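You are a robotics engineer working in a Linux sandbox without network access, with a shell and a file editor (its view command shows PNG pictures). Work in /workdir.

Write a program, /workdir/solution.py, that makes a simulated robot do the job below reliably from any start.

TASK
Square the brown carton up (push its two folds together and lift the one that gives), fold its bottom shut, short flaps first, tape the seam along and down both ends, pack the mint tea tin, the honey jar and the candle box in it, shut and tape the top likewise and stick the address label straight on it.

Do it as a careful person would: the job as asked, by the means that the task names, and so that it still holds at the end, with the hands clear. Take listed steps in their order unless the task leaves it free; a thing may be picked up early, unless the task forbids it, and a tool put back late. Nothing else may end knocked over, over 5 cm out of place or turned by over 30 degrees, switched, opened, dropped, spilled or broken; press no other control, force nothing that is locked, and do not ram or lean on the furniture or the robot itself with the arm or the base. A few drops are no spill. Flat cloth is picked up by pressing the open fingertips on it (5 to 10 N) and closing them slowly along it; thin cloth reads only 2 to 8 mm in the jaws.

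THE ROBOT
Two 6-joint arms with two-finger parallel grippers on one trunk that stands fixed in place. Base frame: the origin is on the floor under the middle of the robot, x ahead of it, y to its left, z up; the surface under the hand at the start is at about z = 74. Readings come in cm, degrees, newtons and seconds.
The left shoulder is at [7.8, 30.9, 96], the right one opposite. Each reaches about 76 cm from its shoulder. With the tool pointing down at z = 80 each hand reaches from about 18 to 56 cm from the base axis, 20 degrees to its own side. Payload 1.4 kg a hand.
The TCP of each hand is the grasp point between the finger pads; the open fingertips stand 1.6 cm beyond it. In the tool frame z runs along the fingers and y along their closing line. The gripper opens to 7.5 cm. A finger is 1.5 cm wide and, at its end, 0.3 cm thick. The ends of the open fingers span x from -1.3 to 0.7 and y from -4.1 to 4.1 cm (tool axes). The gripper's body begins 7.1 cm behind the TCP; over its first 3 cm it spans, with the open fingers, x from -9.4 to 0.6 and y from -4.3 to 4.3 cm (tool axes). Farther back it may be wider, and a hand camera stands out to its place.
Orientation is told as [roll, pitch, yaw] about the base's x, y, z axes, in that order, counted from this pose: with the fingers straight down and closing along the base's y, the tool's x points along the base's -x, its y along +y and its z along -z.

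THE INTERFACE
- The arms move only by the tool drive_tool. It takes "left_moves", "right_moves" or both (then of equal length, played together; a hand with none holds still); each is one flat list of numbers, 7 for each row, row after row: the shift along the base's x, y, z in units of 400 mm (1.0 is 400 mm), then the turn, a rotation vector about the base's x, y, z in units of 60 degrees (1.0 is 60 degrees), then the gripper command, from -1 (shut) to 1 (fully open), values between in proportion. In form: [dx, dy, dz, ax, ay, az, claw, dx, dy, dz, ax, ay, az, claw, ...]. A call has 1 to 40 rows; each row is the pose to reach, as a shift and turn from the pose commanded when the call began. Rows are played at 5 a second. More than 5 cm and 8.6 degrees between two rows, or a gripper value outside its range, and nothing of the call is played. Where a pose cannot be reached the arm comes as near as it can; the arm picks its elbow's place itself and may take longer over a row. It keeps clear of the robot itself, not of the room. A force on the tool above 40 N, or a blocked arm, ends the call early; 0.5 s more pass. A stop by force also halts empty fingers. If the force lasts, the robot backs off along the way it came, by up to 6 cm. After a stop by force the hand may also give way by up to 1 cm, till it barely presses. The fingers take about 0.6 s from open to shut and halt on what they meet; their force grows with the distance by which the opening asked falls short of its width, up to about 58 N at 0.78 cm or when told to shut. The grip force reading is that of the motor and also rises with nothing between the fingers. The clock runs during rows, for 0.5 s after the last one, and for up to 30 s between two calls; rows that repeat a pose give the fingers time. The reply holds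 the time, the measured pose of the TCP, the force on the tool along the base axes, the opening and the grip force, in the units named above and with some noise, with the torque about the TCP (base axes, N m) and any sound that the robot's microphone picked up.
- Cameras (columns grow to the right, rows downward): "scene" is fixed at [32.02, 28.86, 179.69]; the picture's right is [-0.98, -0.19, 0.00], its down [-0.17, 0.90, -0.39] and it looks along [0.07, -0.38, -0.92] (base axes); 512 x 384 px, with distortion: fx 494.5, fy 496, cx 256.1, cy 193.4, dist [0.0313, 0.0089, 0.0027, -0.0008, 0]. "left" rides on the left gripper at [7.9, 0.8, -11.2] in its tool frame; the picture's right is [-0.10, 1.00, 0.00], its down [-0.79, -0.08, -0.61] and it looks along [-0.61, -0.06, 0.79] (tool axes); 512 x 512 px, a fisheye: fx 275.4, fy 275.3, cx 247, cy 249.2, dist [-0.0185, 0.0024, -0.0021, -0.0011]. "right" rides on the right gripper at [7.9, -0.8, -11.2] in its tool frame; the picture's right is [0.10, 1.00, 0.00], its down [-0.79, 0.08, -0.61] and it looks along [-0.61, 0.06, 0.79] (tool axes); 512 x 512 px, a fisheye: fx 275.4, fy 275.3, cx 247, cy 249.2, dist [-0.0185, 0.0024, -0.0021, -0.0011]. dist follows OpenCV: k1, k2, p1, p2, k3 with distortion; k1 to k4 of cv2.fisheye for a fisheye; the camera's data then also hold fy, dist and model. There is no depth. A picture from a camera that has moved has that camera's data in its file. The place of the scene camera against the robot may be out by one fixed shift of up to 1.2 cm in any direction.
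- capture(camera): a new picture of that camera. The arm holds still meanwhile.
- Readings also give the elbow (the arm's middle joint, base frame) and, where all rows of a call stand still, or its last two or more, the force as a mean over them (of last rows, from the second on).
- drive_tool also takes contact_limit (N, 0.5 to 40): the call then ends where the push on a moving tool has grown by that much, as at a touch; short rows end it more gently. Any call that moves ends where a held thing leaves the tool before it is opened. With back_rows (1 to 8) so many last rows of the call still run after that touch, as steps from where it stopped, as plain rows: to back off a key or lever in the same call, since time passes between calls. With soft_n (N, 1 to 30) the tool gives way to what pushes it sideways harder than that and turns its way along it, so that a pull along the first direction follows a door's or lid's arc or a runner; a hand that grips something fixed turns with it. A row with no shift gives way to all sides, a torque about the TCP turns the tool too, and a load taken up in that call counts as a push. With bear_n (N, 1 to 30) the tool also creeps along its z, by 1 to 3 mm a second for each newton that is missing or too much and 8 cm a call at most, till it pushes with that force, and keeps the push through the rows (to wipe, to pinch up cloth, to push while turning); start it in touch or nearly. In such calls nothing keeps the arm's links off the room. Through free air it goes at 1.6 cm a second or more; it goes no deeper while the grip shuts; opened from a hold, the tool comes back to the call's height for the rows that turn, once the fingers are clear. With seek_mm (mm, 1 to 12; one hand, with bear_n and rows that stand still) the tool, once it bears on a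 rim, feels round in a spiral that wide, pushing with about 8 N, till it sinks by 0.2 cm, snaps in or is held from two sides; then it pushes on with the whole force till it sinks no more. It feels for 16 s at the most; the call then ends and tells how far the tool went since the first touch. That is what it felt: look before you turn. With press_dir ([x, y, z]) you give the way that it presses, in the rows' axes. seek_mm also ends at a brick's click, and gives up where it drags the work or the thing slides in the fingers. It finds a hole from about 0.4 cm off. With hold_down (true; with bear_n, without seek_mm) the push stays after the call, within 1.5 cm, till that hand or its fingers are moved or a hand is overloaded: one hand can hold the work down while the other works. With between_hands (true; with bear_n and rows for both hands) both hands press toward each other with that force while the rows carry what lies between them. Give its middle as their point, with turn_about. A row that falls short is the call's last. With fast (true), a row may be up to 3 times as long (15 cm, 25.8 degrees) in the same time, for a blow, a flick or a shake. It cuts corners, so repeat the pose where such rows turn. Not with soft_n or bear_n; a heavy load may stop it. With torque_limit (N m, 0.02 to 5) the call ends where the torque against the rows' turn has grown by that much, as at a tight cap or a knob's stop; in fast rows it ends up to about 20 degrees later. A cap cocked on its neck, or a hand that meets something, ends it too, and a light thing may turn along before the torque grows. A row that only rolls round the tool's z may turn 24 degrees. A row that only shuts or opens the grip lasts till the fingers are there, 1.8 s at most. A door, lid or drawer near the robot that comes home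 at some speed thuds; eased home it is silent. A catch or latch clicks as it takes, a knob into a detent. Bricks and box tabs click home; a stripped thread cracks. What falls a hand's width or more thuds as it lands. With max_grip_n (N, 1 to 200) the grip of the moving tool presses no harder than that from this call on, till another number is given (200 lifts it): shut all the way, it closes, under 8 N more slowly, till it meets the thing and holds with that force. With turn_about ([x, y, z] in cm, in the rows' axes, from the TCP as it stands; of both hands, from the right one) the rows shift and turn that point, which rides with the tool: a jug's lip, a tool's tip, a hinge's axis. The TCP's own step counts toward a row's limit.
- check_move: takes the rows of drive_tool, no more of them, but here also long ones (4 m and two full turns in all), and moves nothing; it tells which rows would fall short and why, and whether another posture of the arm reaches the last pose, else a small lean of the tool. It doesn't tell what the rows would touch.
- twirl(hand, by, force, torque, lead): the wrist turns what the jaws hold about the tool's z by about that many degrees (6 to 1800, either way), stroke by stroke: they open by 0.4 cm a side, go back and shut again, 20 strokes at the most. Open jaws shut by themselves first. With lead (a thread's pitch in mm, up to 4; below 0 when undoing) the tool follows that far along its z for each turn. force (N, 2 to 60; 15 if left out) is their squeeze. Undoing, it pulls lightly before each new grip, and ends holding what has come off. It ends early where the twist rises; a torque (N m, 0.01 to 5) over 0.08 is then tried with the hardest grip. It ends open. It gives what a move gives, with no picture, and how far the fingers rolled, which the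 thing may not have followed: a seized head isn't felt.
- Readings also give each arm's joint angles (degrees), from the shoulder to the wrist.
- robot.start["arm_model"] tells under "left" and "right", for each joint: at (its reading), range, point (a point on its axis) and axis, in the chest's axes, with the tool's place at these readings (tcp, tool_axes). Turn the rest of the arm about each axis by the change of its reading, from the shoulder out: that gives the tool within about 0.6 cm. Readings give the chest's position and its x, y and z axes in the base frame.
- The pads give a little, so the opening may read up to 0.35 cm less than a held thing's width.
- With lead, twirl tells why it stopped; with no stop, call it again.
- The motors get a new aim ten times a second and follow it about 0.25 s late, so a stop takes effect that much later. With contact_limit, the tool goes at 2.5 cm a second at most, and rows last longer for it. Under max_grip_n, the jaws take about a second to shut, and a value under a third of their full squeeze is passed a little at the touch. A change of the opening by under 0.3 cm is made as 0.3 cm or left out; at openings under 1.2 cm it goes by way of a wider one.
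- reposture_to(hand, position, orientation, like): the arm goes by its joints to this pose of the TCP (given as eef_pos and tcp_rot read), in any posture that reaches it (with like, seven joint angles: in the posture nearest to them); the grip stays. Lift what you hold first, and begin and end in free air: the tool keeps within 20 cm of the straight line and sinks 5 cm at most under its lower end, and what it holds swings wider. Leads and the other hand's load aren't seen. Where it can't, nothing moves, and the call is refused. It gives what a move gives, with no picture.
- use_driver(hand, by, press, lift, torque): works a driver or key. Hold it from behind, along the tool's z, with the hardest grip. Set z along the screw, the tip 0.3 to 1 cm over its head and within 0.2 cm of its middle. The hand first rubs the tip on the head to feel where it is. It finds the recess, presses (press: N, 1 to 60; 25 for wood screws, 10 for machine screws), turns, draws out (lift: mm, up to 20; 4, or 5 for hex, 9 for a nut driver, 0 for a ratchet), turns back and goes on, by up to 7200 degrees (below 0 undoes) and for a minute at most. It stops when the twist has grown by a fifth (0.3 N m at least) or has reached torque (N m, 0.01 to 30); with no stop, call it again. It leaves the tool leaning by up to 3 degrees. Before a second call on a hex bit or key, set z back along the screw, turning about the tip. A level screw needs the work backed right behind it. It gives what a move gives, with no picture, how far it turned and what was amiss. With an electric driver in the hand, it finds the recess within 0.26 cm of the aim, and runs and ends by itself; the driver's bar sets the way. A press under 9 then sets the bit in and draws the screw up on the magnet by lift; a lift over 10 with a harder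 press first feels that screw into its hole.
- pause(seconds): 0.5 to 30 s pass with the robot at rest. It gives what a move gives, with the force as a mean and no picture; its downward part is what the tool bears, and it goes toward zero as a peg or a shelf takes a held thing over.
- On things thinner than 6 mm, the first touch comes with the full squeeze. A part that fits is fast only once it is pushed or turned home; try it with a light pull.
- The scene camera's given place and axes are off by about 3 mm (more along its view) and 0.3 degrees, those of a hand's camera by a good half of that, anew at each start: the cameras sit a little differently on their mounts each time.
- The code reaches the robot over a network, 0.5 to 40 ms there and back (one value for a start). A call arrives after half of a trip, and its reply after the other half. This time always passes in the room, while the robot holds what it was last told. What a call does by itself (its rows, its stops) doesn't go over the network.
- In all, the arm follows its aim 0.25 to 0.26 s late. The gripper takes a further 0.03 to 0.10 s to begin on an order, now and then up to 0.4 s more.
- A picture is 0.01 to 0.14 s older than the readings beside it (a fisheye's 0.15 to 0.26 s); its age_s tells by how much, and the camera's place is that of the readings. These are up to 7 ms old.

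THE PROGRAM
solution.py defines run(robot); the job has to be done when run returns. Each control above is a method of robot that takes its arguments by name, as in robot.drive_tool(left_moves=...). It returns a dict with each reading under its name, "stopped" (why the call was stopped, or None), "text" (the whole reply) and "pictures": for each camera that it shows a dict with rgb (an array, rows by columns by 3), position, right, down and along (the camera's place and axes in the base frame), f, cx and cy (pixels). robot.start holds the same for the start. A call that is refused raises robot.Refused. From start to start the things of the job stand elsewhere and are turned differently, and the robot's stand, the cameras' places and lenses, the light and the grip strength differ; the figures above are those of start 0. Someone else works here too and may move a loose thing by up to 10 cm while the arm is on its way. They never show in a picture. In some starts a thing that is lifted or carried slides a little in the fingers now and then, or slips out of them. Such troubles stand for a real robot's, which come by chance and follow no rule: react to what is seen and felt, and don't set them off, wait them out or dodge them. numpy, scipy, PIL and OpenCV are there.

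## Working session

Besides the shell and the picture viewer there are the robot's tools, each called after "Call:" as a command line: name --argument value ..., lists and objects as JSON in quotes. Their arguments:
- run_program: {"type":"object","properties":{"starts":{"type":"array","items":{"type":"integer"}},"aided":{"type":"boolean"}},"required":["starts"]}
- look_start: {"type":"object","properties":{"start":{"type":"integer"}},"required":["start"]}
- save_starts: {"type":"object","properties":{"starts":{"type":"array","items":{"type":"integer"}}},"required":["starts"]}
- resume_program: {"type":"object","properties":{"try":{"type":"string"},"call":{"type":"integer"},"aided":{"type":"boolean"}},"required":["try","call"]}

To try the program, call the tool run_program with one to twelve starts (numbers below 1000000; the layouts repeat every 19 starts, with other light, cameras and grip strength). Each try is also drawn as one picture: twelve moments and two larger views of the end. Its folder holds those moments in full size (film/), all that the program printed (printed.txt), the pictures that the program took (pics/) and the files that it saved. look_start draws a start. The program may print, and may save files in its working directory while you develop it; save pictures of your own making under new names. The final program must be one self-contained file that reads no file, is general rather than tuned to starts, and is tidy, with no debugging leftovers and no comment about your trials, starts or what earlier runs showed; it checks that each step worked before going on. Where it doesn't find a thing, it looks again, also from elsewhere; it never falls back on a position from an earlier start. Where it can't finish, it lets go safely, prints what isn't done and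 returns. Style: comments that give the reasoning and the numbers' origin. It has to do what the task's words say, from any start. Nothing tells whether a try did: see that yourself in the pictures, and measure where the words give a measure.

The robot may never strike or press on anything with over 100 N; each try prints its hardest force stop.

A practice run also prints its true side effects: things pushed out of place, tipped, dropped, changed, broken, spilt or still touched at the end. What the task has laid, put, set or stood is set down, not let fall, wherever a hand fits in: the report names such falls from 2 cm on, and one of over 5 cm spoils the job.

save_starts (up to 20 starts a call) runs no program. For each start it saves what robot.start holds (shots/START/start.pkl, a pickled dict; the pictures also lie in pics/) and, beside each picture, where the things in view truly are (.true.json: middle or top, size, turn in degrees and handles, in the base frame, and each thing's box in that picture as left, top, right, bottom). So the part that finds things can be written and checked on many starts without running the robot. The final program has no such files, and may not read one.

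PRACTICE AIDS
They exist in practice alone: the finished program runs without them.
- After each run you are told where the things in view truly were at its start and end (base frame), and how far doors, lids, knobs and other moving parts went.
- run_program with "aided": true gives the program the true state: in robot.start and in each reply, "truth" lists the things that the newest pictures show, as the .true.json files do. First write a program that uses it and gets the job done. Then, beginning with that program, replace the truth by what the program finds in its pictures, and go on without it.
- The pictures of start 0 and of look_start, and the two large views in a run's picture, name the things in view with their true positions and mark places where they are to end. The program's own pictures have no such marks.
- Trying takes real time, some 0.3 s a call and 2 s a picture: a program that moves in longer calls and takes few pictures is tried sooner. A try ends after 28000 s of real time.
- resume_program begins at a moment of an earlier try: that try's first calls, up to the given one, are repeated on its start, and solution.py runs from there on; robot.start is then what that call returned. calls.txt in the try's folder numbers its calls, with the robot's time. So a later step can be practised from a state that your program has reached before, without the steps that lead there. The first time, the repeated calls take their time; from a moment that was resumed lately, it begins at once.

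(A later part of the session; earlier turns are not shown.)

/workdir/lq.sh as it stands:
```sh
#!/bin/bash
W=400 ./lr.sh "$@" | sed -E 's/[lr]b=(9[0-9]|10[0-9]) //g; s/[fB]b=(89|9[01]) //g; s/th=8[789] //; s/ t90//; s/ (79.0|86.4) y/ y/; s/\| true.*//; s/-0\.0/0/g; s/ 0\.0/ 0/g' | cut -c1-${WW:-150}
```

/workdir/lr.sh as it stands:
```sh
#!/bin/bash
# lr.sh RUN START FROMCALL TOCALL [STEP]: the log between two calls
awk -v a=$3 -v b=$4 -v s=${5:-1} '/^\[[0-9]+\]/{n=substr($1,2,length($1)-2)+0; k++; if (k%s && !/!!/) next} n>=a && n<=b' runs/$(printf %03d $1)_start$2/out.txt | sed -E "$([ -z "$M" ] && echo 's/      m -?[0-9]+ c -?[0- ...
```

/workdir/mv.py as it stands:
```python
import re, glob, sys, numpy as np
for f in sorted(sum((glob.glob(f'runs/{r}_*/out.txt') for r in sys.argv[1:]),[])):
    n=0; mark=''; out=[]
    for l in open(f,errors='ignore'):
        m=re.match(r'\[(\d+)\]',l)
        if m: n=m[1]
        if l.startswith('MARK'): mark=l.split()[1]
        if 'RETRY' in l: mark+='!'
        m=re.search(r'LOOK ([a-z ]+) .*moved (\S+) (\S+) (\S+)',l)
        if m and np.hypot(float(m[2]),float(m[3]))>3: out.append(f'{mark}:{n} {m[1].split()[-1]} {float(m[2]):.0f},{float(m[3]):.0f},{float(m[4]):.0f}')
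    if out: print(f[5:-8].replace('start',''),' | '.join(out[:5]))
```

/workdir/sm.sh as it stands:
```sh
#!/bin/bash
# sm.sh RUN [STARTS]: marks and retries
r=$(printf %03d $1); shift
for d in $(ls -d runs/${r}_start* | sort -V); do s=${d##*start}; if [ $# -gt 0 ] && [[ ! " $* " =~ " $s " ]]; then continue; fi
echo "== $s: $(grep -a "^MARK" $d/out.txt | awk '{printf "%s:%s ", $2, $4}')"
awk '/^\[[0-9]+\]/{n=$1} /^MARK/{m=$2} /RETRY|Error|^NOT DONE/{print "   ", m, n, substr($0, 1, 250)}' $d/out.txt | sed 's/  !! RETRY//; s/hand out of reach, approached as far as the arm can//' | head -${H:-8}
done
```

Call:
run_program --starts '[1998,1999,2000,2001,2002,2004,2008,2009]'

```text
start 1998: the program ran to its end; ended at 1588 s after 1605 calls; force stops 0; side effects: none; picture: runs/131_start1998/film.png
truly, at the start (base frame, cm): mint tea tin middle [31.1, 2.7, 78.0], turned 95.0 degrees; brown carton inside top [33.3, -16.0, 81.8], turned -90.0 degrees; honey jar middle [30.4, 10.1, 77.8], turned 95.0 degrees; candle box middle [29.7, 17.5, 77.1], turned -175.0 degrees; address label middle [49.4, 12.0, 81.5], turned -90.0 degrees; gift tray middle [30.4, 10.1, 74.7], turned 95.0 degrees; brown carton left bottom flap middle [29.3, -12.5, 74.8], turned to 0.0 degrees (shut 90.0, open 0.0); brown carton front bottom flap middle [28.9, -16.0, 74.2], turned to 0.0 degrees (shut 90.0, open 0.0); brown carton left wall middle [37.5, -12.5, 74.8], turned to 2.0 degrees (shut 90.0, open 0.0); brown carton left top flap middle [45.8, -12.5, 74.8], turned to 0.0 degrees (shut 90.0, open 0.0); brown carton back bottom flap middle [28.9, -31.0, 75.1], turned to 0.0 degrees (shut 90.0, open 0.0); brown carton front top flap middle [46.2, -16.0, 74.2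], turned to 0.0 degrees (shut 90.0, open 0.0); brown carton back wall middle [37.5, -31.0, 75.1], turned to 178.0 degrees (shut 90.0, open 0.0); label feeder middle [52.0, 12.0, 77.7], turned -90.0 degrees; brown carton back top flap middle [46.2, -31.0, 75.1], turned to 0.0 degrees (shut 90.0, open 0.0); leaflet middle [69.0, -20.0, 87.3], turned -90.0 degrees
truly, at the end (base frame, cm): brown carton middle [45.1, -15.1, 79.0], turned -57.0 degrees; address label middle [36.5, -20.5, 84.0], turned -147.0 degrees; brown carton back top flap middle [35.7, -21.8, 83.8], turned to 90.2 degrees (shut 90.0, open 0.0); brown carton right top flap middle [42.8, -25.7, 82.9], turned to 97.8 degrees (shut 90.0, open 0.0); red tape gun middle [40.7, -55.7, 76.9], turned 0.0 degrees; brown carton back wall middle [32.5, -23.9, 79.0], turned to 91.8 degrees (shut 90.0, open 0.0); brown carton right wall middle [45.0, -28.8, 79.0], turned to 88.2 degrees (shut 90.0, open 0.0); brown carton front top flap middle [41.9, -17.2, 83.8], turned to 89.7 degrees (shut 90.0, open 0.0); brown carton left top flap middle [34.8, -13.3, 83.4], turned to 89.8 degrees (shut 90.0, open 0.0); brown carton back bottom flap middle [35.7, -21.8, 74.2], turned to 90.0 degrees (shut 90.0, open 0.0); brown carton left wall middle [32.6, -10.2, 79.0], turned to 88.2 degrees (shut 90.0, open 0.0)
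truly, parts that move: brown carton left bottom flap turns from 90 (shut) to 0 (open) degrees: 0 at the start, 0 to 158.1 on the way, 89.7 at the end; brown carton front bottom flap turns from 90 (shut) to 0 (open) degrees: 0 at the start, -54.1 to 90.5 on the way, 90 at the end; brown carton left wall turns from 90 (shut) to 0 (open) degrees: 2 at the start, 2 to 135 on the way, 88.2 at the end; brown carton left top flap turns from 90 (shut) to 0 (open) degrees: 0 at the start, -64.7 to 106.2 on the way, 89.8 at the end; brown carton back bottom flap turns from 90 (shut) to 0 (open) degrees: 0 at the start, -52.6 to 90.6 on the way, 90 at the end; brown carton front top flap turns from 90 (shut) to 0 (open) degrees: 0 at the start, -55.3 to 90.3 on the way, 89.7 at the end; brown carton back wall turns from 90 (shut) to 0 (open) degrees: 178 at the start, 45 to 178 on the way, 91.8 at the end; brown carton back top flap turns from 90 (shut) to 0 (open) degrees: 0 at the start, -55 to 90.6 on the way, 90.2 at the end
wall 1756 cpu 97

start 1999: the program ran to its end; ended at 1545 s after 1595 calls; force stops 0; side effects: none; picture: runs/131_start1999/film.png
truly, at the start (base frame, cm): brown carton middle [39.3, -21.0, 74.2], turned -99.0 degrees; mint tea tin middle [34.9, 15.4, 78.0], turned -81.0 degrees; brown carton inside top [35.1, -20.4, 81.8], turned -99.0 degrees; honey jar middle [36.0, 8.1, 77.8], turned -81.0 degrees; candle box middle [37.1, 0.8, 77.1], turned 9.0 degrees; address label middle [54.2, 9.6, 81.5], turned -85.0 degrees; brown carton left bottom flap middle [31.7, -16.2, 74.8], turned to 0.0 degrees (shut 90.0, open 0.0); brown carton front bottom flap middle [30.7, -19.6, 74.2], turned to 0.0 degrees (shut 90.0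, open 0.0); brown carton left wall middle [39.8, -17.6, 74.8], turned to 2.0 degrees (shut 90.0, open 0.0); brown carton left top flap middle [48.0, -18.9, 74.8], turned to 0.0 degrees (shut 90.0, open 0.0); brown carton back bottom flap middle [28.4, -34.4, 75.1], turned to 0.0 degrees (shut 90.0, open 0.0); brown carton front top flap middle [47.8, -22.4, 74.2], turned to 0.0 degrees (shut 90.0, open 0.0); brown carton back wall middle [36.9, -35.8, 75.1], turned to 178.0 degrees (shut 90.0, open 0.0); brown carton back top flap middle [45.4, -37.2, 75.1], turned to 0.0 degrees (shut 90.0, open 0.0); gift tray middle [36.0, 8.1, 74.7], turned -81.0 degrees; label feeder middle [56.8, 9.8, 77.7], turned -85.0 degrees
truly, at the end (base frame, cm): brown carton middle [45.3, -14.5, 79.0], turned -56.0 degrees; address label middle [36.8, -20.7, 84.0], turned -146.0 degrees; brown carton back top flap middle [36.1, -21.5, 83.8], turned to 90.2 degrees (shut 90.0, open 0.0); brown carton right top flap middle [43.2, -25.3, 82.8], turned to 100.0 degrees (shut 90.0, open 0.0); brown carton back wall middle [33.0, -23.7, 79.0], turned to 92.4 degrees (shut 90.0, open 0.0); brown carton right wall middle [45.5, -28.4, 79.0], turned to 87.6 degrees (shut 90.0, open 0.0); red tape gun middle [44.5, -59.0, 76.9], turned 11.0 degrees; brown carton front top flap middle [42.2, -16.7, 83.8], turned to 89.8 degrees (shut 90.0, open 0.0); brown carton left top flap middle [35.1, -12.9, 83.4], turned to 89.9 degrees (shut 90.0, open 0.0); brown carton back bottom flap middle [36.1, -21.5, 74.2], turned to 90.0 degrees (shut 90.0, open 0.0); brown carton left wall middle [32.9, -9.9, 79.0], turned to 87.6 degrees (shut 90.0, open 0.0); brown carton front bottom flap middle [42.2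, -16.7, 74.2], turned to 90.0 degrees (shut 90.0, open 0.0)
truly, parts that move: brown carton left bottom flap turns from 90 (shut) to 0 (open) degrees: 0 at the start, 0 to 155.4 on the way, 89.7 at the end; brown carton front bottom flap turns from 90 (shut) to 0 (open) degrees: 0 at the start, -51.7 to 90.4 on the way, 90 at the end; brown carton left wall turns from 90 (shut) to 0 (open) degrees: 2 at the start, 2 to 135 on the way, 87.6 at the end; brown carton left top flap turns from 90 (shut) to 0 (open) degrees: 0 at the start, -59.5 to 107.4 on the way, 89.9 at the end; brown carton back bottom flap turns from 90 (shut) to 0 (open) degrees: 0 at the start, -54.7 to 90.5 on the way, 90 at the end; brown carton front top flap turns from 90 (shut) to 0 (open) degrees: 0 at the start, -59.1 to 90.3 on the way, 89.8 at the end; brown carton back wall turns from 90 (shut) to 0 (open) degrees: 178 at the start, 45 to 178 on the way, 92.4 at the end; brown carton back top flap turns from 90 (shut) to 0 (open) degrees: 0 at the start, -63.7 to 90.6 on the way, 90.2 at the end
wall 1698 cpu 96

start 2000: the program ran to its end; ended at 1556 s after 1548 calls; force stops 0; side effects: none; picture: runs/131_start2000/film.png
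truly, at the start (base frame, cm): brown carton middle [43.8, -11.3, 74.2], turned -76.0 degrees; mint tea tin middle [36.4, 19.0, 78.0], turned 79.0 degrees; brown carton inside top [39.8, -12.3, 81.8], turned -76.0 degrees; honey jar middle [37.8, 26.3, 77.8], turned 79.0 degrees; candle box middle [39.2, 33.6, 77.1], turned 169.0 degrees; address label middle [54.4, 15.8, 81.5], turned -74.0 degrees; brown carton left bottom flap middle [35.0, -9.9, 74.8], turned to 0.0 degrees (shut 90.0, open 0.0); brown carton front bottom flap middle [35.5, -13.4, 74.2], turned to 0.0 degrees (shut 90.0, open 0.0); brown carton left wall middle [43.0, -7.9, 74.8], turned to 2.0 degrees (shut 90.0, open 0.0); brown carton back bottom flap middle [39.0, -27.9, 75.1], turned to 0.0 degrees (shut 90.0, open 0.0); brown carton left top flap middle [51.0, -6.0, 74.8], turned to 0.0 degrees (shut 90.0, open 0.0); brown carton front top flap middle [52.2, -9.3, 74.2], turned to 0.0 degrees (shut 90.0, open 0.0); brown carton back wall middle [47.4, -25.9, 75.1], turned to 178.0 degrees (shut 90.0, open 0.0); gift tray middle [37.8, 26.3, 74.7], turned 79.0 degrees; brown carton right bottom flap middle [40.2, -31.3, 74.4], turned to -0.0 degrees (shut 90.0, open 0.0); brown carton right wall middle [48.2, -29.3, 74.4], turned to 2.0 degrees (shut 90.0, open 0.0)
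truly, at the end (base frame, cm): brown carton middle [44.6, -15.2, 79.0], turned -57.0 degrees; address label middle [36.9, -21.1, 84.0], turned -146.0 degrees; brown carton back top flap middle [35.2, -21.9, 83.8], turned to 90.2 degrees (shut 90.0, open 0.0); brown carton right top flap middle [42.2, -25.9, 83.0], turned to 96.2 degrees (shut 90.0, open 0.0); brown carton back wall middle [32.0, -24.0, 79.0], turned to 92.2 degrees (shut 90.0, open 0.0); brown carton right wall middle [44.4, -29.0, 79.0], turned to 87.8 degrees (shut 90.0, open 0.0); red tape gun middle [44.5, -54.4, 76.9], turned 2.0 degrees; gift tray middle [37.8, 26.3, 74.7], turned 79.0 degrees; brown carton front top flap middle [41.4, -17.3, 83.8], turned to 90.2 degrees (shut 90.0, open 0.0); brown carton left top flap middle [34.5, -13.3, 83.4], turned to 89.9 degrees (shut 90.0, open 0.0); brown carton back bottom flap middle [35.2, -21.9, 74.2], turned to 90.0 degrees (shut 90.0, open 0.0); brown carton left wall middle [32.3, -10.2, 79.0], turned to 87.8 degrees (shut 90.0, open 0.0); brown carton front bottom flap middle [41.4, -17.3, 74.2], turned to 90.0 degrees (shut 90.0, open 0.0)
truly, parts that move: brown carton left bottom flap turns from 90 (shut) to 0 (open) degrees: 0 at the start, 0 to 157.5 on the way, 89.7 at the end; brown carton front bottom flap turns from 90 (shut) to 0 (open) degrees: 0 at the start, -56.1 to 90.5 on the way, 90 at the end; brown carton left wall turns from 90 (shut) to 0 (open) degrees: 2 at the start, 2 to 135 on the way, 87.8 at the end; brown carton back bottom flap turns from 90 (shut) to 0 (open) degrees: 0 at the start, -50.4 to 90.5 on the way, 90 at the end; brown carton left top flap turns from 90 (shut) to 0 (open) degrees: 0 at the start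, -61 to 105.5 on the way, 89.9 at the end; brown carton front top flap turns from 90 (shut) to 0 (open) degrees: 0 at the start, -40.5 to 90.2 on the way, 90.2 at the end; brown carton back wall turns from 90 (shut) to 0 (open) degrees: 178 at the start, 45 to 178 on the way, 92.2 at the end; brown carton right bottom flap turns from 90 (shut) to 0 (open) degrees: -0 at the start, -0 to 156 on the way, 91.1 at the end
wall 1682 cpu 90

start 2001: the program ran to its end; ended at 1595 s after 1621 calls; force stops 0; side effects: none; picture: runs/131_start2001/film.png
truly, at the start (base frame, cm): brown carton middle [49.6, -23.2, 74.2], turned -91.0 degrees; mint tea tin middle [35.4, 23.8, 78.0], turned -97.0 degrees; brown carton inside top [45.4, -23.2, 81.8], turned -91.0 degrees; honey jar middle [34.5, 16.4, 77.8], turned -97.0 degrees; candle box middle [33.5, 9.1, 77.1], turned -7.0 degrees; address label middle [48.7, 3.5, 81.5], turned -83.0 degrees; gift tray middle [34.5, 16.4, 74.7], turned -97.0 degrees; label feeder middle [51.3, 3.8, 77.7], turned -83.0 degrees; brown carton left bottom flap middle [41.4, -19.6, 74.8], turned to 0.0 degrees (shut 90.0, open 0.0); brown carton front bottom flap middle [40.9, -23.1, 74.2], turned to 0.0 degrees (shut 90.0, open 0.0); brown carton left wall middle [49.6, -19.7, 74.8], turned to 2.0 degrees (shut 90.0, open 0.0); brown carton back bottom flap middle [40.7, -38.1, 75.1], turned to 0.0 degrees (shut 90.0, open 0.0); brown carton left top flap middle [57.9, -19.9, 74.8], turned to 0.0 degrees (shut 90.0, open 0.0); brown carton back wall middle [49.3, -38.2, 75.1], turned to 178.0 degrees (shut 90.0, open 0.0); brown carton front top flap middle [58.2, -23.4, 74.2], turned to 0.0 degrees (shut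 90.0, open 0.0); brown carton back top flap middle [57.9, -38.4, 75.1], turned to 0.0 degrees (shut 90.0, open 0.0)
truly, at the end (base frame, cm): brown carton middle [44.2, -15.0, 79.0], turned -56.0 degrees; address label middle [35.1, -21.2, 84.0], turned -148.0 degrees; brown carton back top flap middle [34.9, -21.8, 83.8], turned to 90.1 degrees (shut 90.0, open 0.0); brown carton right top flap middle [42.0, -25.7, 83.1], turned to 94.0 degrees (shut 90.0, open 0.0); brown carton back wall middle [31.8, -23.9, 79.0], turned to 92.4 degrees (shut 90.0, open 0.0); brown carton right wall middle [44.2, -28.8, 79.0], turned to 87.6 degrees (shut 90.0, open 0.0); brown carton front top flap middle [41.0, -17.1, 83.8], turned to 89.7 degrees (shut 90.0, open 0.0); red tape gun middle [43.4, -62.6, 76.9], turned 5.0 degrees; brown carton left top flap middle [34.0, -13.2, 83.4], turned to 89.8 degrees (shut 90.0, open 0.0); gift tray middle [34.5, 16.4, 74.7], turned -97.0 degrees; brown carton left wall middle [31.8, -10.1, 79.0], turned to 87.6 degrees (shut 90.0, open 0.0)
truly, parts that move: brown carton left bottom flap turns from 90 (shut) to 0 (open) degrees: 0 at the start, -0.2 to 157.4 on the way, 89.7 at the end; brown carton front bottom flap turns from 90 (shut) to 0 (open) degrees: 0 at the start, -53.1 to 90.5 on the way, 90 at the end; brown carton left wall turns from 90 (shut) to 0 (open) degrees: 2 at the start, 2 to 135 on the way, 87.6 at the end; brown carton back bottom flap turns from 90 (shut) to 0 (open) degrees: 0 at the start, -51.3 to 90.5 on the way, 90 at the end; brown carton left top flap turns from 90 (shut) to 0 (open) degrees: 0 at the start, -67.4 to 104 on the way, 89.8 at the end; brown carton back wall turns from 90 (shut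) to 0 (open) degrees: 178 at the start, 45 to 178 on the way, 92.4 at the end; brown carton front top flap turns from 90 (shut) to 0 (open) degrees: 0 at the start, -64 to 89.8 on the way, 89.7 at the end; brown carton back top flap turns from 90 (shut) to 0 (open) degrees: 0 at the start, -68.9 to 90.4 on the way, 90.1 at the end
wall 1703 cpu 96

start 2002: the program ran to its end; ended at 1561 s after 1606 calls; force stops 0; side effects: none; picture: runs/131_start2002/film.png
truly, at the start (base frame, cm): brown carton middle [29.7, -19.0, 74.2], turned -93.0 degrees; mint tea tin middle [31.7, 10.4, 78.0], turned 114.0 degrees; brown carton inside top [25.5, -18.7, 81.8], turned -93.0 degrees; honey jar middle [28.8, 17.1, 77.8], turned 114.0 degrees; candle box middle [25.8, 23.9, 77.1], turned -156.0 degrees; address label middle [44.7, 3.8, 81.5], turned -92.0 degrees; gift tray middle [28.8, 17.1, 74.7], turned 114.0 degrees; label feeder middle [47.2, 3.7, 77.7], turned -92.0 degrees; brown carton left wall middle [29.9, -15.5, 74.8], turned to 2.0 degrees (shut 90.0, open 0.0); brown carton back wall middle [28.9, -33.9, 75.1], turned to 178.0 degrees (shut 90.0, open 0.0); brown carton front top flap middle [38.4, -19.5, 74.2], turned to 0.0 degrees (shut 90.0, open 0.0); brown carton left top flap middle [38.2, -15.9, 74.8], turned to 0.0 degrees (shut 90.0, open 0.0); brown carton back top flap middle [37.5, -34.4, 75.1], turned to 0.0 degrees (shut 90.0, open 0.0); brown carton front bottom flap middle [21.1, -18.5, 74.2], turned to 0.0 degrees (shut 90.0, open 0.0); brown carton left bottom flap middle [21.7, -15.0, 74.8], turned to 0.0 degrees (shut 90.0, open 0.0); brown carton back bottom flap middle [20.3, -33.4, 75.1], turned to 0.0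 degrees (shut 90.0, open 0.0)
truly, at the end (base frame, cm): brown carton middle [44.5, -19.5, 79.0], turned -60.0 degrees; address label middle [36.2, -24.6, 84.0], turned -150.0 degrees; brown carton back top flap middle [34.8, -25.8, 83.8], turned to 90.2 degrees (shut 90.0, open 0.0); brown carton right top flap middle [41.6, -30.1, 82.8], turned to 98.9 degrees (shut 90.0, open 0.0); brown carton back wall middle [31.5, -27.7, 79.0], turned to 92.2 degrees (shut 90.0, open 0.0); brown carton right wall middle [43.6, -33.3, 79.0], turned to 87.8 degrees (shut 90.0, open 0.0); red tape gun middle [32.8, -60.1, 76.9], turned 9.0 degrees; brown carton front top flap middle [41.2, -21.5, 83.8], turned to 89.9 degrees (shut 90.0, open 0.0); brown carton left top flap middle [34.4, -17.2, 83.4], turned to 89.9 degrees (shut 90.0, open 0.0); brown carton back bottom flap middle [34.8, -25.8, 74.2], turned to 90.0 degrees (shut 90.0, open 0.0); brown carton left wall middle [32.4, -14.0, 79.0], turned to 87.8 degrees (shut 90.0, open 0.0); gift tray middle [28.7, 17.1, 74.7], turned 114.0 degrees; leaflet middle [62.5, -26.2, 87.3], turned -82.0 degrees
truly, parts that move: brown carton left wall turns from 90 (shut) to 0 (open) degrees: 2 at the start, 2 to 135 on the way, 87.8 at the end; brown carton back wall turns from 90 (shut) to 0 (open) degrees: 178 at the start, 45 to 178 on the way, 92.2 at the end; brown carton front top flap turns from 90 (shut) to 0 (open) degrees: 0 at the start, -56.2 to 89.9 on the way, 89.9 at the end; brown carton left top flap turns from 90 (shut) to 0 (open) degrees: 0 at the start, -57.1 to 104 on the way, 89.9 at the end; brown carton back top flap turns from 90 (shut) to 0 (open) degrees: 0 at the start, -65.4 to 90.5 on the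 way, 90.2 at the end; brown carton front bottom flap turns from 90 (shut) to 0 (open) degrees: 0 at the start, -51.4 to 90.4 on the way, 90 at the end; brown carton left bottom flap turns from 90 (shut) to 0 (open) degrees: 0 at the start, 0 to 154.2 on the way, 89.7 at the end; brown carton back bottom flap turns from 90 (shut) to 0 (open) degrees: 0 at the start, -54.9 to 90.5 on the way, 90 at the end
wall 1706 cpu 93

start 2004: the program ran to its end; ended at 1545 s after 1567 calls; force stops 0; side effects: none; picture: runs/131_start2004/film.png
truly, at the start (base frame, cm): brown carton middle [34.6, -24.7, 74.2], turned -117.0 degrees; mint tea tin middle [27.6, 5.9, 78.0], turned 96.0 degrees; brown carton inside top [30.9, -22.8, 81.8], turned -117.0 degrees; honey jar middle [26.8, 13.2, 77.8], turned 96.0 degrees; candle box middle [26.0, 20.6, 77.1], turned -174.0 degrees; address label middle [44.8, 10.1, 81.5], turned -92.0 degrees; brown carton left wall middle [36.2, -21.6, 74.8], turned to 2.0 degrees (shut 90.0, open 0.0); brown carton front bottom flap middle [26.9, -20.7, 74.2], turned to 0.0 degrees (shut 90.0, open 0.0); brown carton left bottom flap middle [28.9, -17.8, 74.8], turned to 0.0 degrees (shut 90.0, open 0.0); brown carton back wall middle [27.8, -38.0, 75.1], turned to 178.0 degrees (shut 90.0, open 0.0); brown carton back bottom flap middle [20.1, -34.1, 75.1], turned to 0.0 degrees (shut 90.0, open 0.0); brown carton left top flap middle [43.5, -25.3, 74.8], turned to 0.0 degrees (shut 90.0, open 0.0); brown carton front top flap middle [42.3, -28.6, 74.2], turned to 0.0 degrees (shut 90.0, open 0.0); brown carton back top flap middle [35.4, -42.0, 75.1], turned to 0.0 degrees (shut 90.0, open 0.0); leaflet middle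 [62.2, -22.2, 87.3], turned -92.0 degrees; gift tray middle [26.8, 13.2, 74.7], turned 96.0 degrees
truly, at the end (base frame, cm): brown carton middle [43.2, -19.9, 79.0], turned -61.0 degrees; address label middle [34.7, -24.3, 84.1], turned -151.0 degrees; brown carton back top flap middle [33.3, -25.8, 83.8], turned to 90.1 degrees (shut 90.0, open 0.0); brown carton right top flap middle [40.0, -30.3, 83.0], turned to 95.6 degrees (shut 90.0, open 0.0); brown carton back wall middle [30.0, -27.7, 79.0], turned to 92.0 degrees (shut 90.0, open 0.0); brown carton right wall middle [41.9, -33.6, 79.0], turned to 88.0 degrees (shut 90.0, open 0.0); brown carton front top flap middle [39.8, -21.7, 83.8], turned to 89.7 degrees (shut 90.0, open 0.0); brown carton left top flap middle [33.1, -17.2, 83.4], turned to 89.8 degrees (shut 90.0, open 0.0); red tape gun middle [34.0, -64.8, 76.9], turned 1.0 degrees; brown carton back bottom flap middle [33.3, -25.8, 74.2], turned to 90.0 degrees (shut 90.0, open 0.0); brown carton left wall middle [31.2, -14.0, 79.0], turned to 88.0 degrees (shut 90.0, open 0.0); gift tray middle [26.8, 13.2, 74.7], turned 96.0 degrees
truly, parts that move: brown carton left wall turns from 90 (shut) to 0 (open) degrees: 2 at the start, 2 to 135 on the way, 88 at the end; brown carton front bottom flap turns from 90 (shut) to 0 (open) degrees: 0 at the start, -51.6 to 90.5 on the way, 90 at the end; brown carton left bottom flap turns from 90 (shut) to 0 (open) degrees: 0 at the start, -3.6 to 159.9 on the way, 89.7 at the end; brown carton back wall turns from 90 (shut) to 0 (open) degrees: 178 at the start, 45 to 178 on the way, 92 at the end; brown carton back bottom flap turns from 90 (shut) to 0 (open) degrees: 0 at the start, -54.2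 to 90.4 on the way, 90 at the end; brown carton left top flap turns from 90 (shut) to 0 (open) degrees: 0 at the start, -60.4 to 106.5 on the way, 89.8 at the end; brown carton front top flap turns from 90 (shut) to 0 (open) degrees: 0 at the start, -57.4 to 89.7 on the way, 89.7 at the end; brown carton back top flap turns from 90 (shut) to 0 (open) degrees: 0 at the start, -48.7 to 90.5 on the way, 90.1 at the end
wall 1692 cpu 92

start 2008: the program ran to its end; ended at 1452 s after 1479 calls; force stops 0; side effects: none; picture: runs/131_start2008/film.png
truly, at the start (base frame, cm): brown carton middle [39.9, -14.6, 74.2], turned -107.0 degrees; mint tea tin middle [30.8, 22.9, 78.0], turned -64.0 degrees; brown carton inside top [35.9, -13.3, 81.8], turned -107.0 degrees; honey jar middle [34.1, 16.3, 77.8], turned -64.0 degrees; candle box middle [37.3, 9.6, 77.1], turned 26.0 degrees; address label middle [50.8, 13.4, 81.5], turned -85.0 degrees; brown carton left bottom flap middle [33.1, -8.8, 74.8], turned to 0.0 degrees (shut 90.0, open 0.0); brown carton front bottom flap middle [31.7, -12.0, 74.2], turned to 0.0 degrees (shut 90.0, open 0.0); gift tray middle [34.1, 16.3, 74.7], turned -64.0 degrees; brown carton left wall middle [41.0, -11.2, 74.8], turned to 2.0 degrees (shut 90.0, open 0.0); brown carton back bottom flap middle [27.2, -26.3, 75.1], turned to 0.0 degrees (shut 90.0, open 0.0); brown carton back wall middle [35.4, -28.9, 75.1], turned to 178.0 degrees (shut 90.0, open 0.0); brown carton right bottom flap middle [26.5, -29.8, 74.4], turned to -0.0 degrees (shut 90.0, open 0.0); brown carton left top flap middle [48.9, -13.7, 74.8], turned to 0.0 degrees (shut 90.0, open 0.0); brown carton front top flap middle [48.2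, -17.2, 74.2], turned to 0.0 degrees (shut 90.0, open 0.0); label feeder middle [53.4, 13.6, 77.7], turned -85.0 degrees
truly, at the end (base frame, cm): brown carton middle [45.3, -15.3, 79.0], turned -56.0 degrees; address label middle [37.1, -21.6, 84.0], turned -147.0 degrees; brown carton back top flap middle [35.9, -22.1, 83.8], turned to 90.1 degrees (shut 90.0, open 0.0); brown carton right top flap middle [43.1, -26.0, 83.4], turned to 90.2 degrees (shut 90.0, open 0.0); brown carton back wall middle [32.8, -24.3, 79.0], turned to 91.7 degrees (shut 90.0, open 0.0); red tape gun middle [38.4, -58.1, 76.9], turned -16.0 degrees; brown carton right wall middle [45.3, -29.1, 79.0], turned to 88.3 degrees (shut 90.0, open 0.0); brown carton front top flap middle [42.1, -17.5, 83.8], turned to 89.7 degrees (shut 90.0, open 0.0); brown carton left top flap middle [35.0, -13.6, 83.4], turned to 89.8 degrees (shut 90.0, open 0.0); brown carton back bottom flap middle [35.9, -22.1, 74.2], turned to 90.0 degrees (shut 90.0, open 0.0); gift tray middle [34.1, 16.3, 74.7], turned -64.0 degrees; brown carton left wall middle [32.8, -10.5, 79.0], turned to 88.3 degrees (shut 90.0, open 0.0); brown carton front bottom flap middle [42.1, -17.5, 74.2], turned to 90.0 degrees (shut 90.0, open 0.0); brown carton left bottom flap middle [35.0, -13.6, 74.5], turned to 89.7 degrees (shut 90.0, open 0.0)
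truly, parts that move: brown carton left bottom flap turns from 90 (shut) to 0 (open) degrees: 0 at the start, -9.2 to 153.4 on the way, 89.7 at the end; brown carton front bottom flap turns from 90 (shut) to 0 (open) degrees: 0 at the start, -50.6 to 90.4 on the way, 90 at the end; brown carton left wall turns from 90 (shut) to 0 (open) degrees: 2 at the start, 2 to 135 on the way, 88.3 at the end; brown carton back bottom flap turns from 90 (shut) to 0 (open) degrees: 0 at the start, -55 to 90.5 on the way, 90 at the end; brown carton back wall turns from 90 (shut) to 0 (open) degrees: 178 at the start, 45 to 178 on the way, 91.7 at the end; brown carton right bottom flap turns from 90 (shut) to 0 (open) degrees: -0 at the start, -2.7 to 156.6 on the way, 91.2 at the end; brown carton left top flap turns from 90 (shut) to 0 (open) degrees: 0 at the start, -65 to 104.1 on the way, 89.8 at the end; brown carton front top flap turns from 90 (shut) to 0 (open) degrees: 0 at the start, -64.4 to 90.3 on the way, 89.7 at the end
wall 1581 cpu 91

start 2009: the program ran to its end; ended at 1513 s after 1462 calls; force stops 1, the hardest at 40 N; side effects: none; picture: runs/131_start2009/film.png
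truly, at the start (base frame, cm): brown carton middle [27.3, -21.2, 74.2], turned -84.0 degrees; mint tea tin middle [27.8, 3.5, 78.0], turned 82.0 degrees; brown carton inside top [23.1, -21.7, 81.8], turned -84.0 degrees; honey jar middle [28.8, 10.8, 77.8], turned 82.0 degrees; candle box middle [29.9, 18.2, 77.1], turned 172.0 degrees; address label middle [44.9, 10.5, 81.5], turned -87.0 degrees; gift tray middle [28.8, 10.8, 74.7], turned 82.0 degrees; brown carton back wall middle [28.9, -36.1, 75.1], turned to 178.0 degrees (shut 90.0, open 0.0); brown carton left wall middle [26.9, -17.7, 74.8], turned to 2.0 degrees (shut 90.0, open 0.0); brown carton front top flap middle [35.9, -20.3, 74.2], turned to 0.0 degrees (shut 90.0, open 0.0); brown carton back top flap middle [37.4, -35.2, 75.1], turned to 0.0 degrees (shut 90.0, open 0.0); brown carton left top flap middle [35.1, -16.9, 74.8], turned to 0.0 degrees (shut 90.0, open 0.0); label feeder middle [47.5, 10.7, 77.7], turned -87.0 degrees; brown carton front bottom flap middle [18.7, -22.2, 74.2], turned to 0.0 degrees (shut 90.0, open 0.0); brown carton back bottom flap middle [20.3, -37.1, 75.1], turned to 0.0 degrees (shut 90.0, open 0.0); brown carton left bottom flap middle [18.7, -18.6, 74.8], turned to 0.0 degrees (shut 90.0, open 0.0)
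truly, at the end (base frame, cm): brown carton middle [49.7, -20.1, 79.0], turned -46.0 degrees; honey jar middle [37.1, -23.7, 77.9], turned 41.0 degrees; candle box middle [45.5, -24.6, 77.2], turned -46.0 degrees; address label middle [44.9, 10.5, 81.5], turned -87.0 degrees; brown carton back top flap middle [37.6, -32.7, 87.0], turned to -34.0 degrees (shut 90.0, open 0.0); brown carton back wall middle [39.1, -31.2, 79.0], turned to 92.4 degrees (shut 90.0, open 0.0); brown carton right top flap middle [49.6, -31.2, 84.7], turned to 71.0 degrees (shut 90.0, open 0.0); brown carton left top flap middle [38.8, -19.7, 85.7], turned to 52.6 degrees (shut 90.0, open 0.0); red tape gun middle [35.0, -66.5, 76.9], turned 16.0 degrees; brown carton right wall middle [52.2, -33.7, 79.0], turned to 87.6 degrees (shut 90.0, open 0.0); brown carton back bottom flap middle [41.9, -28.6, 74.2], turned to 90.0 degrees (shut 90.0, open 0.0); brown carton left wall middle [36.6, -17.6, 79.0], turned to 87.6 degrees (shut 90.0, open 0.0); brown carton front top flap middle [51.1, -18.7, 87.1], turned to -30.6 degrees (shut 90.0, open 0.0); brown carton right bottom flap middle [49.5, -31.1, 74.5], turned to 89.7 degrees (shut 90.0, open 0.0); brown carton left bottom flap middle [39.4, -20.3, 74.5], turned to 89.7 degrees (shut 90.0, open 0.0); brown carton front bottom flap middle [47.0, -22.8, 74.2], turned to 90.0 degrees (shut 90.0, open 0.0)
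truly, parts that move: brown carton back wall turns from 90 (shut) to 0 (open) degrees: 178 at the start, 45 to 178 on the way, 92.4 at the end; brown carton left wall turns from 90 (shut) to 0 (open) degrees: 2 at the start, 2 to 135 on the way, 87.6 at the end; brown carton front top flap turns from 90 (shut) to 0 (open) degrees: 0 at the start, -56.1 to 2.7 on the way, -30.6 at the end; brown carton back top flap turns from 90 (shut) to 0 (open) degrees: 0 at the start, -60.8 to 2.5 on the way, -34 at the end; brown carton left top flap turns from 90 (shut) to 0 (open) degrees: 0 at the start, -60.3 to 93.7 on the way, 52.6 at the end; brown carton front bottom flap turns from 90 (shut) to 0 (open) degrees: 0 at the start, -51.8 to 90.4 on the way, 90 at the end; brown carton back bottom flap turns from 90 (shut) to 0 (open) degrees: 0 at the start, -54.3 to 90.5 on the way, 90 at the end; brown carton left bottom flap turns from 90 (shut) to 0 (open) degrees: 0 at the start, 0 to 153.5 on the way, 89.7 at the end
EXC
wall 1496 cpu 101
```

```bash
cd /workdir && ./sm.sh 131 | cut -c1-280; python3 mv.py 131; tail -12 runs/131_start2009/out.txt | cut -c1-250
```

```text
== 1998: survey:121 aside:151 open:200 square:282 bottom:502 tape:667 over:737 spread:843 tin:885 jar:935 candles:981 top:1281 tape2:1496 label:1543 press:1569 back:1601 
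    candles [1084]  right hand would fall short: row 19, 20, 21, 22, 23, 24 (row 19: the arm would meet the robot's body; short by 0.3 cm and 6.0 degrees; another posture of the arm reaches the last pose) ['fold_top', 'fold_shut', 'push_flaps', 'bring', 'trav
== 1999: survey:121 aside:155 open:204 square:284 bottom:496 tape:665 over:743 spread:845 tin:891 jar:941 candles:1010 top:1271 tape2:1488 label:1531 press:1557 back:1591 
== 2000: survey:121 aside:149 open:198 square:272 bottom:502 tape:675 over:743 spread:846 tin:890 jar:936 candles:982 top:1228 tape2:1445 label:1488 press:1514 back:1544 
    over [779]  the left hand is held up ['spread_flaps', 'bend_until', 'push_flaps', 'follow']
== 2001: survey:121 aside:151 open:250 square:324 bottom:548 tape:741 over:809 spread:909 tin:955 jar:1005 candles:1049 top:1271 tape2:1514 label:1557 press:1583 back:1617 
    aside [186]  the carton does not open ['open_carton']
    top [1491]  the carton's right end is not taped ['<lambda>', 'tape_seam', 'check_tape']
== 2002: survey:121 aside:149 open:198 square:280 bottom:500 tape:673 over:753 spread:857 tin:903 jar:947 candles:985 top:1276 tape2:1497 label:1546 press:1570 back:1602 
    candles [1077]  left hand would fall short: row 2 (row 2: the arm would meet the robot's body; short by 2.2 cm and 4.0 degrees; no clear posture reaches the last pose from here; it does with the tool turned by [-12.0, 8.0, -5.0] degrees about the base axe
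== 2004: survey:121 aside:151 open:200 square:280 bottom:504 tape:691 over:759 spread:857 tin:903 jar:945 candles:989 top:1241 tape2:1462 label:1509 press:1535 back:1563 
    bottom [668]  the carton's right end is not taped ['<lambda>', 'tape_seam', 'check_tape']
== 2008: survey:121 aside:147 open:196 square:278 bottom:498 tape:659 over:727 spread:823 tin:869 jar:917 candles:959 top:1171 tape2:1386 label:1425 press:1449 back:1475 
== 2009: survey:121 aside:149 open:198 square:280 bottom:494 tape:691 over:757 spread:861 tin:942 jar:988 candles:1026 
    bottom [668]  the carton's right end is not taped ['<lambda>', 'tape_seam', 'check_tape']
    candles [1113]  the right hand is held up ['fold_top', 'fold_shut', 'fold_short_top_flaps', 'push_flaps', 'follow']
    candles [1181]  the right hand is held up ['fold_top', 'fold_shut', 'fold_short_top_flaps', 'push_flaps', 'follow']
    candles [1255]  the right hand is held up ['fold_top', 'fold_shut', 'fold_short_top_flaps', 'push_flaps', 'follow']
    candles [1375]  stopped in row 3 (right hand): the force on the tool passed its limit at 40 N (the readings are from after the stop); the commanded pose is now the measured one ['fold_top', 'fold_shut', 'fold_short_top_flaps', 'push_flaps', 'follow', 'pla
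    candles [1448]  the right hand is held up ['fold_top', 'fold_shut', 'fold_short_top_flaps', 'push_flaps', 'follow']
131_1998 over:787 carton -4,-2,2
131_2000 over!:794 carton -6,-3,10
131_2002 tape:716 carton -3,1,-16
131_2004 tape:724 carton -3,2,3 | over:807 carton -6,-4,0
131_2008 over:777 carton -5,-2,2
131_2009 tape:724 carton -4,2,4 | candles!!!:1272 carton 2,-3,-3 | candles!!!!:1393 carton 3,-1,8
    ~~~~~~~~~^^^^^^^^^^^^^^^^^^^^^^^^^^^^^
  File "solution.py", line 2114, in fold_shut
    let_go, holding = fold_short_flaps(bench), FIRM_HOLD if carton.under else 0
                      ~~~~~~~~~~~~~~~~^^^^^^^
  File "solution.py", line 2083, in fold_short_top_flaps
    back = push_flaps(bench, {left: ('left', 100, 4.5), right: ('right', 156, 2)}, avoid={left: covering})
  File "solution.py", line 2036, in push_flaps
    rig.follow(paths, steer=list(jobs if holding else paths))
    ~~~~~~~~~~^^^^^^^^^^^^^^^^^^^^^^^^^^^^^^^^^^^^^^^^^^^^^^^
  File "solution.py", line 416, in follow
    raise Trouble(f'the {arm.name} hand is held up')
<run_path>.Trouble: the right hand is held up
```

View /workdir/runs/131_start2009/film.png

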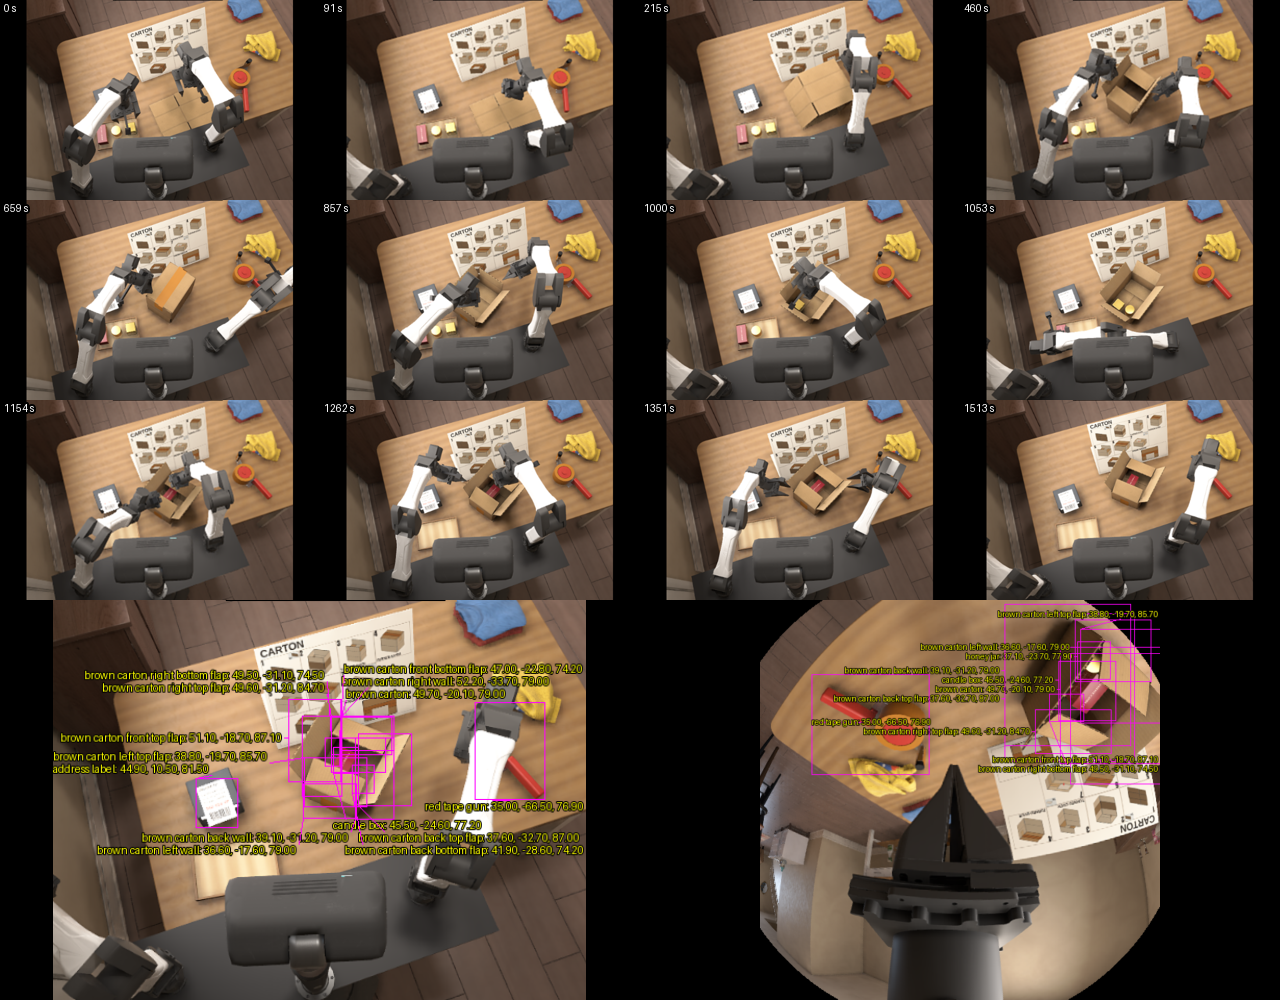

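```bash
cd /workdir && for d in runs/131_start* runs/130_start* runs/126_start*; do echo "${d#runs/} $(awk '/^MARK jar/{f=1} /^MARK candles/{f=0} f' $d/out.txt | grep -a -o 'pack candle box.*' | tail -1 | tr -s ' ')"; done; awk '/^MARK jar/{f=1} /^MARK candles/{f=0} f' runs/131_start2009/out.txt | grep -a -v '^\[' | sed 's/.*  pack/pack/' | cut -c1-150; for s in 2001 2004 2009; do grep -a -E "TAPE (R|right)" runs/131_start$s/out.txt; done
```

```text
131_start1998 pack candle box left [-40.1 15.1 1.6 -0.8 69.2 12.1 -9. 0.8 -1. ] 19
131_start1999 pack candle box right [62.7 2.9 1.5 -1. 60.7 -2.6 14.4 -0.4 -2.2] 11
131_start2000 pack candle box left [ -4.6 -15.9 1.4 -1.4 -104.9 9.7 -5. 0.8 2.2] 9
131_start2001 pack candle box right [-112. 12.1 1.8 -0.9 -67.4 15. 5.2 -0.6 0. ] 28
131_start2002 pack candle box left [ 83.1 9.1 1.3 0.5 103.3 12.6 -7.2 0.7 -0.4] 18
131_start2004 pack candle box left [-22.2 6.1 1.3 -2. -98.7 -12.3 -6.3 0.8 1.1] 9
131_start2008 pack candle box left [ 18.7 -19.3 2.1 -1.6 -102. 13.2 -2. 0.8 2.4] 15
131_start2009 pack candle box right [-113.8 25.7 1.6 1.3 166.7 3.9 -7.4 0. 1.2] 27
130_start1005 pack candle box right [127.1 -4.8 1.3 0.4 -65.1 -5.6 6.9 0.2 -2. ] 16
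130_start1006 pack candle box right [-19.4 0.8 1.8 -1.9 83.3 -7.3 8.8 0.5 -2.1] 6
130_start1007 pack candle box right [65.3 -0.6 1.8 -1.8 50.3 -6.3 10.4 0.5 -1.8] 6
130_start1008 pack candle box right [-44.8 6.6 1.4 -0.2 113.1 10.3 2.1 0.7 -0.7] 5
130_start1009 pack candle box left [-32.2 14.2 1.6 -2. -48.4 -11.9 -7. 0.7 1. ] 10
130_start1015 pack candle box right [ 6.1 -1.6 1.5 -1.4 107.4 -4.8 6.3 0.6 -1.9] 4
130_start1018 pack candle box right [75.1 2.4 1.8 -2. 57.6 -3.4 2.8 0.3 -1.4] 10
130_start1019 pack candle box right [ -3.9 -16.3 1.8 -2. 109.1 -15. 6.8 0.3 -2.4] 6
126_start1003 pack candle box right [-63. -35.7 1.7 -2. 101.1 -14.7 4.3 0.4 -2.4] 14
126_start1004 pack candle box right [104. 8.9 2.2 2. -92.5 1.8 6.5 0.8 -1.2] 17
126_start1005 
126_start1006 
126_start1007 
126_start1012 pack candle box left [ 61. -22.1 1.4 -2. -113.9 13.5 -6.3 0.1 2. ] 9
126_start1014 pack candle box left [ 28. 12. 1.7 0.4 -82.1 -15. -8.3 0.8 0.7] 15
126_start1015 
126_start1016 pack candle box left [-57.1 13.8 1.3 0.2 59.7 14.3 -7.9 0.7 -0.8] 15
126_start1017 pack candle box right [-167. -25. 1.4 2. -63.2 -15. 10.8 0.3 -2.1] 15
126_start1018 
126_start1019 pack candle box right [-43.8 -17.1 1.5 -1.6 108.7 -14.6 5.4 0.3 -0.7] 7
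MARK jar call 988 cpu 70 clock None
  place carton 37.9 -14.4 -58.3 cost 3.3
  place carton 37.0 -22.0 -55.9 cost 0.0
pack candle box left [ 42.5  -7.4   1.4  -1.4  22.2  -7.5 -15.   -0.5   1.7] 121
pack candle box left [ -1.5   9.1   1.3  -1.8 -50.   -9.5  -7.1   0.6   1. ] 12
pack candle box right [131.   25.3   1.8   2.  -71.6  14.8   4.8   0.7  -0.9] 15
pack candle box right [-176.7   24.9    1.7    1.2  160.1    2.8   -7.4    0.     1.1] 27
pack candle box right [-113.8   25.7    1.6    1.3  166.7    3.9   -7.4    0.     1.2] 27
  LOOK candle box 30.0 17.7 -5.9  moved -0.0 0.0 2.3 score 0.56 err ?
  LOOK carton 37.3 -21.7 -55.4 skew 93 moved -0.2 -0.1 0.3 score 0.52 err ?
  LOOK candle box 38.6 -20.9 123.6  moved 0.1 0.0 -0.8 score 0.74 err ?
  TAPE R 51 52 53 53 53 56 55 58 56 48 21 0 0 0 0 0 [0. 0. 1.]
  TAPE right end 56 53 53 53 [0. 0. 1.]
  TAPE R 65 65 66 63 0 0 0 0 0 0 0 0 0 0 0 0 [0.  0.  0.2]
  TAPE right end 0 0 63 66 [0.  0.  0.5]
  TAPE R 62 64 62 59 57 60 59 61 65 61 62 60 58 57 60 62 [0. 0. 1.]
  TAPE right end 60 57 59 62 [0. 0. 1.]
  TAPE R 42 0 0 0 0 0 0 0 0 0 0 0 0 0 0 0 [0.  0.  0.1]
  TAPE right end 0 0 0 0 [0. 0. 0.]
  TAPE R 43 41 40 38 42 37 35 35 34 29 12 1 0 0 0 0 [0. 0. 1.]
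  TAPE right end 37 42 38 40 [0. 0. 1.]
  TAPE R 44 45 44 47 49 51 62 66 65 63 65 63 62 62 60 62 [0. 0. 1.]
  TAPE right end 51 49 47 44 [0. 0. 1.]
  TAPE R 15 0 0 0 0 0 0 0 0 0 0 0 0 0 0 0 [0.  0.  0.1]
  TAPE right end 0 0 0 0 [0. 0. 0.]
  TAPE R 21 19 18 17 18 16 16 14 13 13 4 0 0 0 0 0 [0. 0. 1.]
  TAPE right end 16 18 17 18 [0. 0. 1.]
```

```bash
cd /workdir && grep -a RETRY runs/131_start1998/out.txt runs/131_start2002/out.txt | cut -c1-520; ./lq.sh 131 1998 1074 1088; ./lq.sh 131 2002 1066 1080;  ./lq.sh 131 2009 1098 1116
```

```text
runs/131_start1998/out.txt:  !! RETRY right hand would fall short: row 19, 20, 21, 22, 23, 24 (row 19: the arm would meet the robot's body; short by 0.3 cm and 6.0 degrees; another posture of the arm reaches the last pose) ['fold_top', 'fold_shut', 'push_flaps', 'bring', 'travel', 'play', 'drive', 'drive']
runs/131_start2002/out.txt:  !! RETRY left hand would fall short: row 2 (row 2: the arm would meet the robot's body; short by 2.2 cm and 4.0 degrees; no clear posture reaches the last pose from here; it does with the tool turned by [-12.0, 8.0, -5.0] degrees about the base axes) ['fold_top', 'fold_shut', 'fold_short_top_flaps', 'move', 'follow', 'play', 'drive', 'drive']
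[1075] r 36.3 -21.4 85.0 e 0.4 -0.1 -0.1 | 
[1077] r 36.6 -22.7 87.6 e 0.2 0 0 | 
[1079] r 27.9 -24.9 99.6 e 0.1 -0.1 0 | 
  LOOK carton 32.4 -18.4 -55.8 skew 92 moved 0.5 -0.4 -1.4 score 0.54 err ?
  FLAPS right 94 (0.85) 
  tips right cost 7 [[0.11, 0.33, -0.94], [0.33, 0.37, -0.87]]
[1082] r 27.9 -24.9 99.6 e 0.1 -0.1 0 |  !! UNREACHABLE right hand would fall short: row 19 (row 19: the arm would meet the robot's body; short by 0.3
[1083] r 27.9 -24.9 99.6 e 0.1 -0.1 0 |  !! UNREACHABLE right hand would fall short: row 19 (row 19: the arm would meet the robot's body; short by 0.3
[1084] r 27.9 -24.9 99.6 e 0.1 -0.1 0 |  !! UNREACHABLE right hand would fall short: row 19 (row 19: the arm would meet the robot's body; short by 0.3
  !! RETRY right hand would fall short: row 19, 20, 21, 22, 23, 24 (row 19: the arm would meet the robot's body; short by 0.3 cm and 6.0 degrees; anot
[1086] l 32.6 -10.8 86.5 e 0.3 -0.2 0.3 | 
[1088] r 27.5 -27.9 102.4 e 0.3 -0.1 0 | 
[1066] l 35.4 -8.5 85.2 e 0.4 -0.5 0.5 | r 39.9 -19.5 80.6 e 0 0 0 | 
[1068] l 35.5 -8.6 84.7 e 0.3 -0.5 0.5 | r 40.1 -19.8 80.0 e 0 0 0.1 | 
[1070] l 35.6 -8.7 84.3 e 0.1 -0.6 0.4 | r 40.4 -20.1 79.4 e 0.1 0 0.1 | 
[1072] l 35.6 -8.7 83.8 e 0.1 -0.3 0.2 | r 40.7 -20.5 79.0 e 0 0 0 | 
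[1074] l 35.6 -8.7 83.3 e 0.2 0.5 -0.2 | r 41.1 -20.9 78.5 e 0.2 0.1 0.2 | 
[1076] l 35.6 -8.7 82.8 e 0.3 0.4 0.1 | r 41.5 -21.3 78.2 e 0.2 0 0.2 | 
[1077] l 35.6 -8.7 82.8 e 0.3 0.4 0.1 |  !! UNREACHABLE left hand would fall short: row 2 (row 2: the arm would meet the robot's body; short by 2.2 cm
  !! RETRY left hand would fall short: row 2 (row 2: the arm would meet the robot's body; short by 2.2 cm and 4.0 degrees; no clear posture reaches th
[1079] l 35.0 -7.8 86.8 e 0.1 0.1 -0.1 | 
[1099] l 37.6 -13.6 87.1 e -0.1 0 0 | r 41.7 -24.9 83.4 e -0.1 -0.2 0.1 | 
[1101] l 37.8 -13.9 86.7 e 0 -0.1 -0.1 | r 41.7 -25.0 82.8 e 0.4 0.1 -0.1 | 
[1103] l 37.9 -14.1 86.3 e 0 0 0 | r 41.8 -25.0 82.1 e 0.2 0.2 -0.1 | 
[1105] l 38.1 -14.3 85.8 e 0 -0.1 -0.1 | r 41.9 -25.2 81.4 e 0.1 0 0 | 
[1107] l 38.2 -14.4 85.4 e 0 0 -0.1 | r 42.1 -25.4 80.8 e 0.3 0.4 0.5 | 
[1109] l 38.3 -14.5 84.9 e 0 0 0 | r 42.3 -25.7 80.2 e 0.6 1.3 0.9 | 
[1111] l 38.3 -14.6 84.4 e 0 0 0 | r 42.5 -26.0 79.6 e 1.2 2.3 1.3 | 
[1113] l 38.4 -14.7 83.9 e -0.1 -0.1 0 | r 42.8 -26.4 79.1 e 2.6 1.9 2.5 | 
  !! RETRY the right hand is held up ['fold_top', 'fold_shut', 'fold_short_top_flaps', 'push_flaps', 'follow']
[1115] l 38.1 -14.6 87.9 e 0.2 -0.2 0 | 
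```

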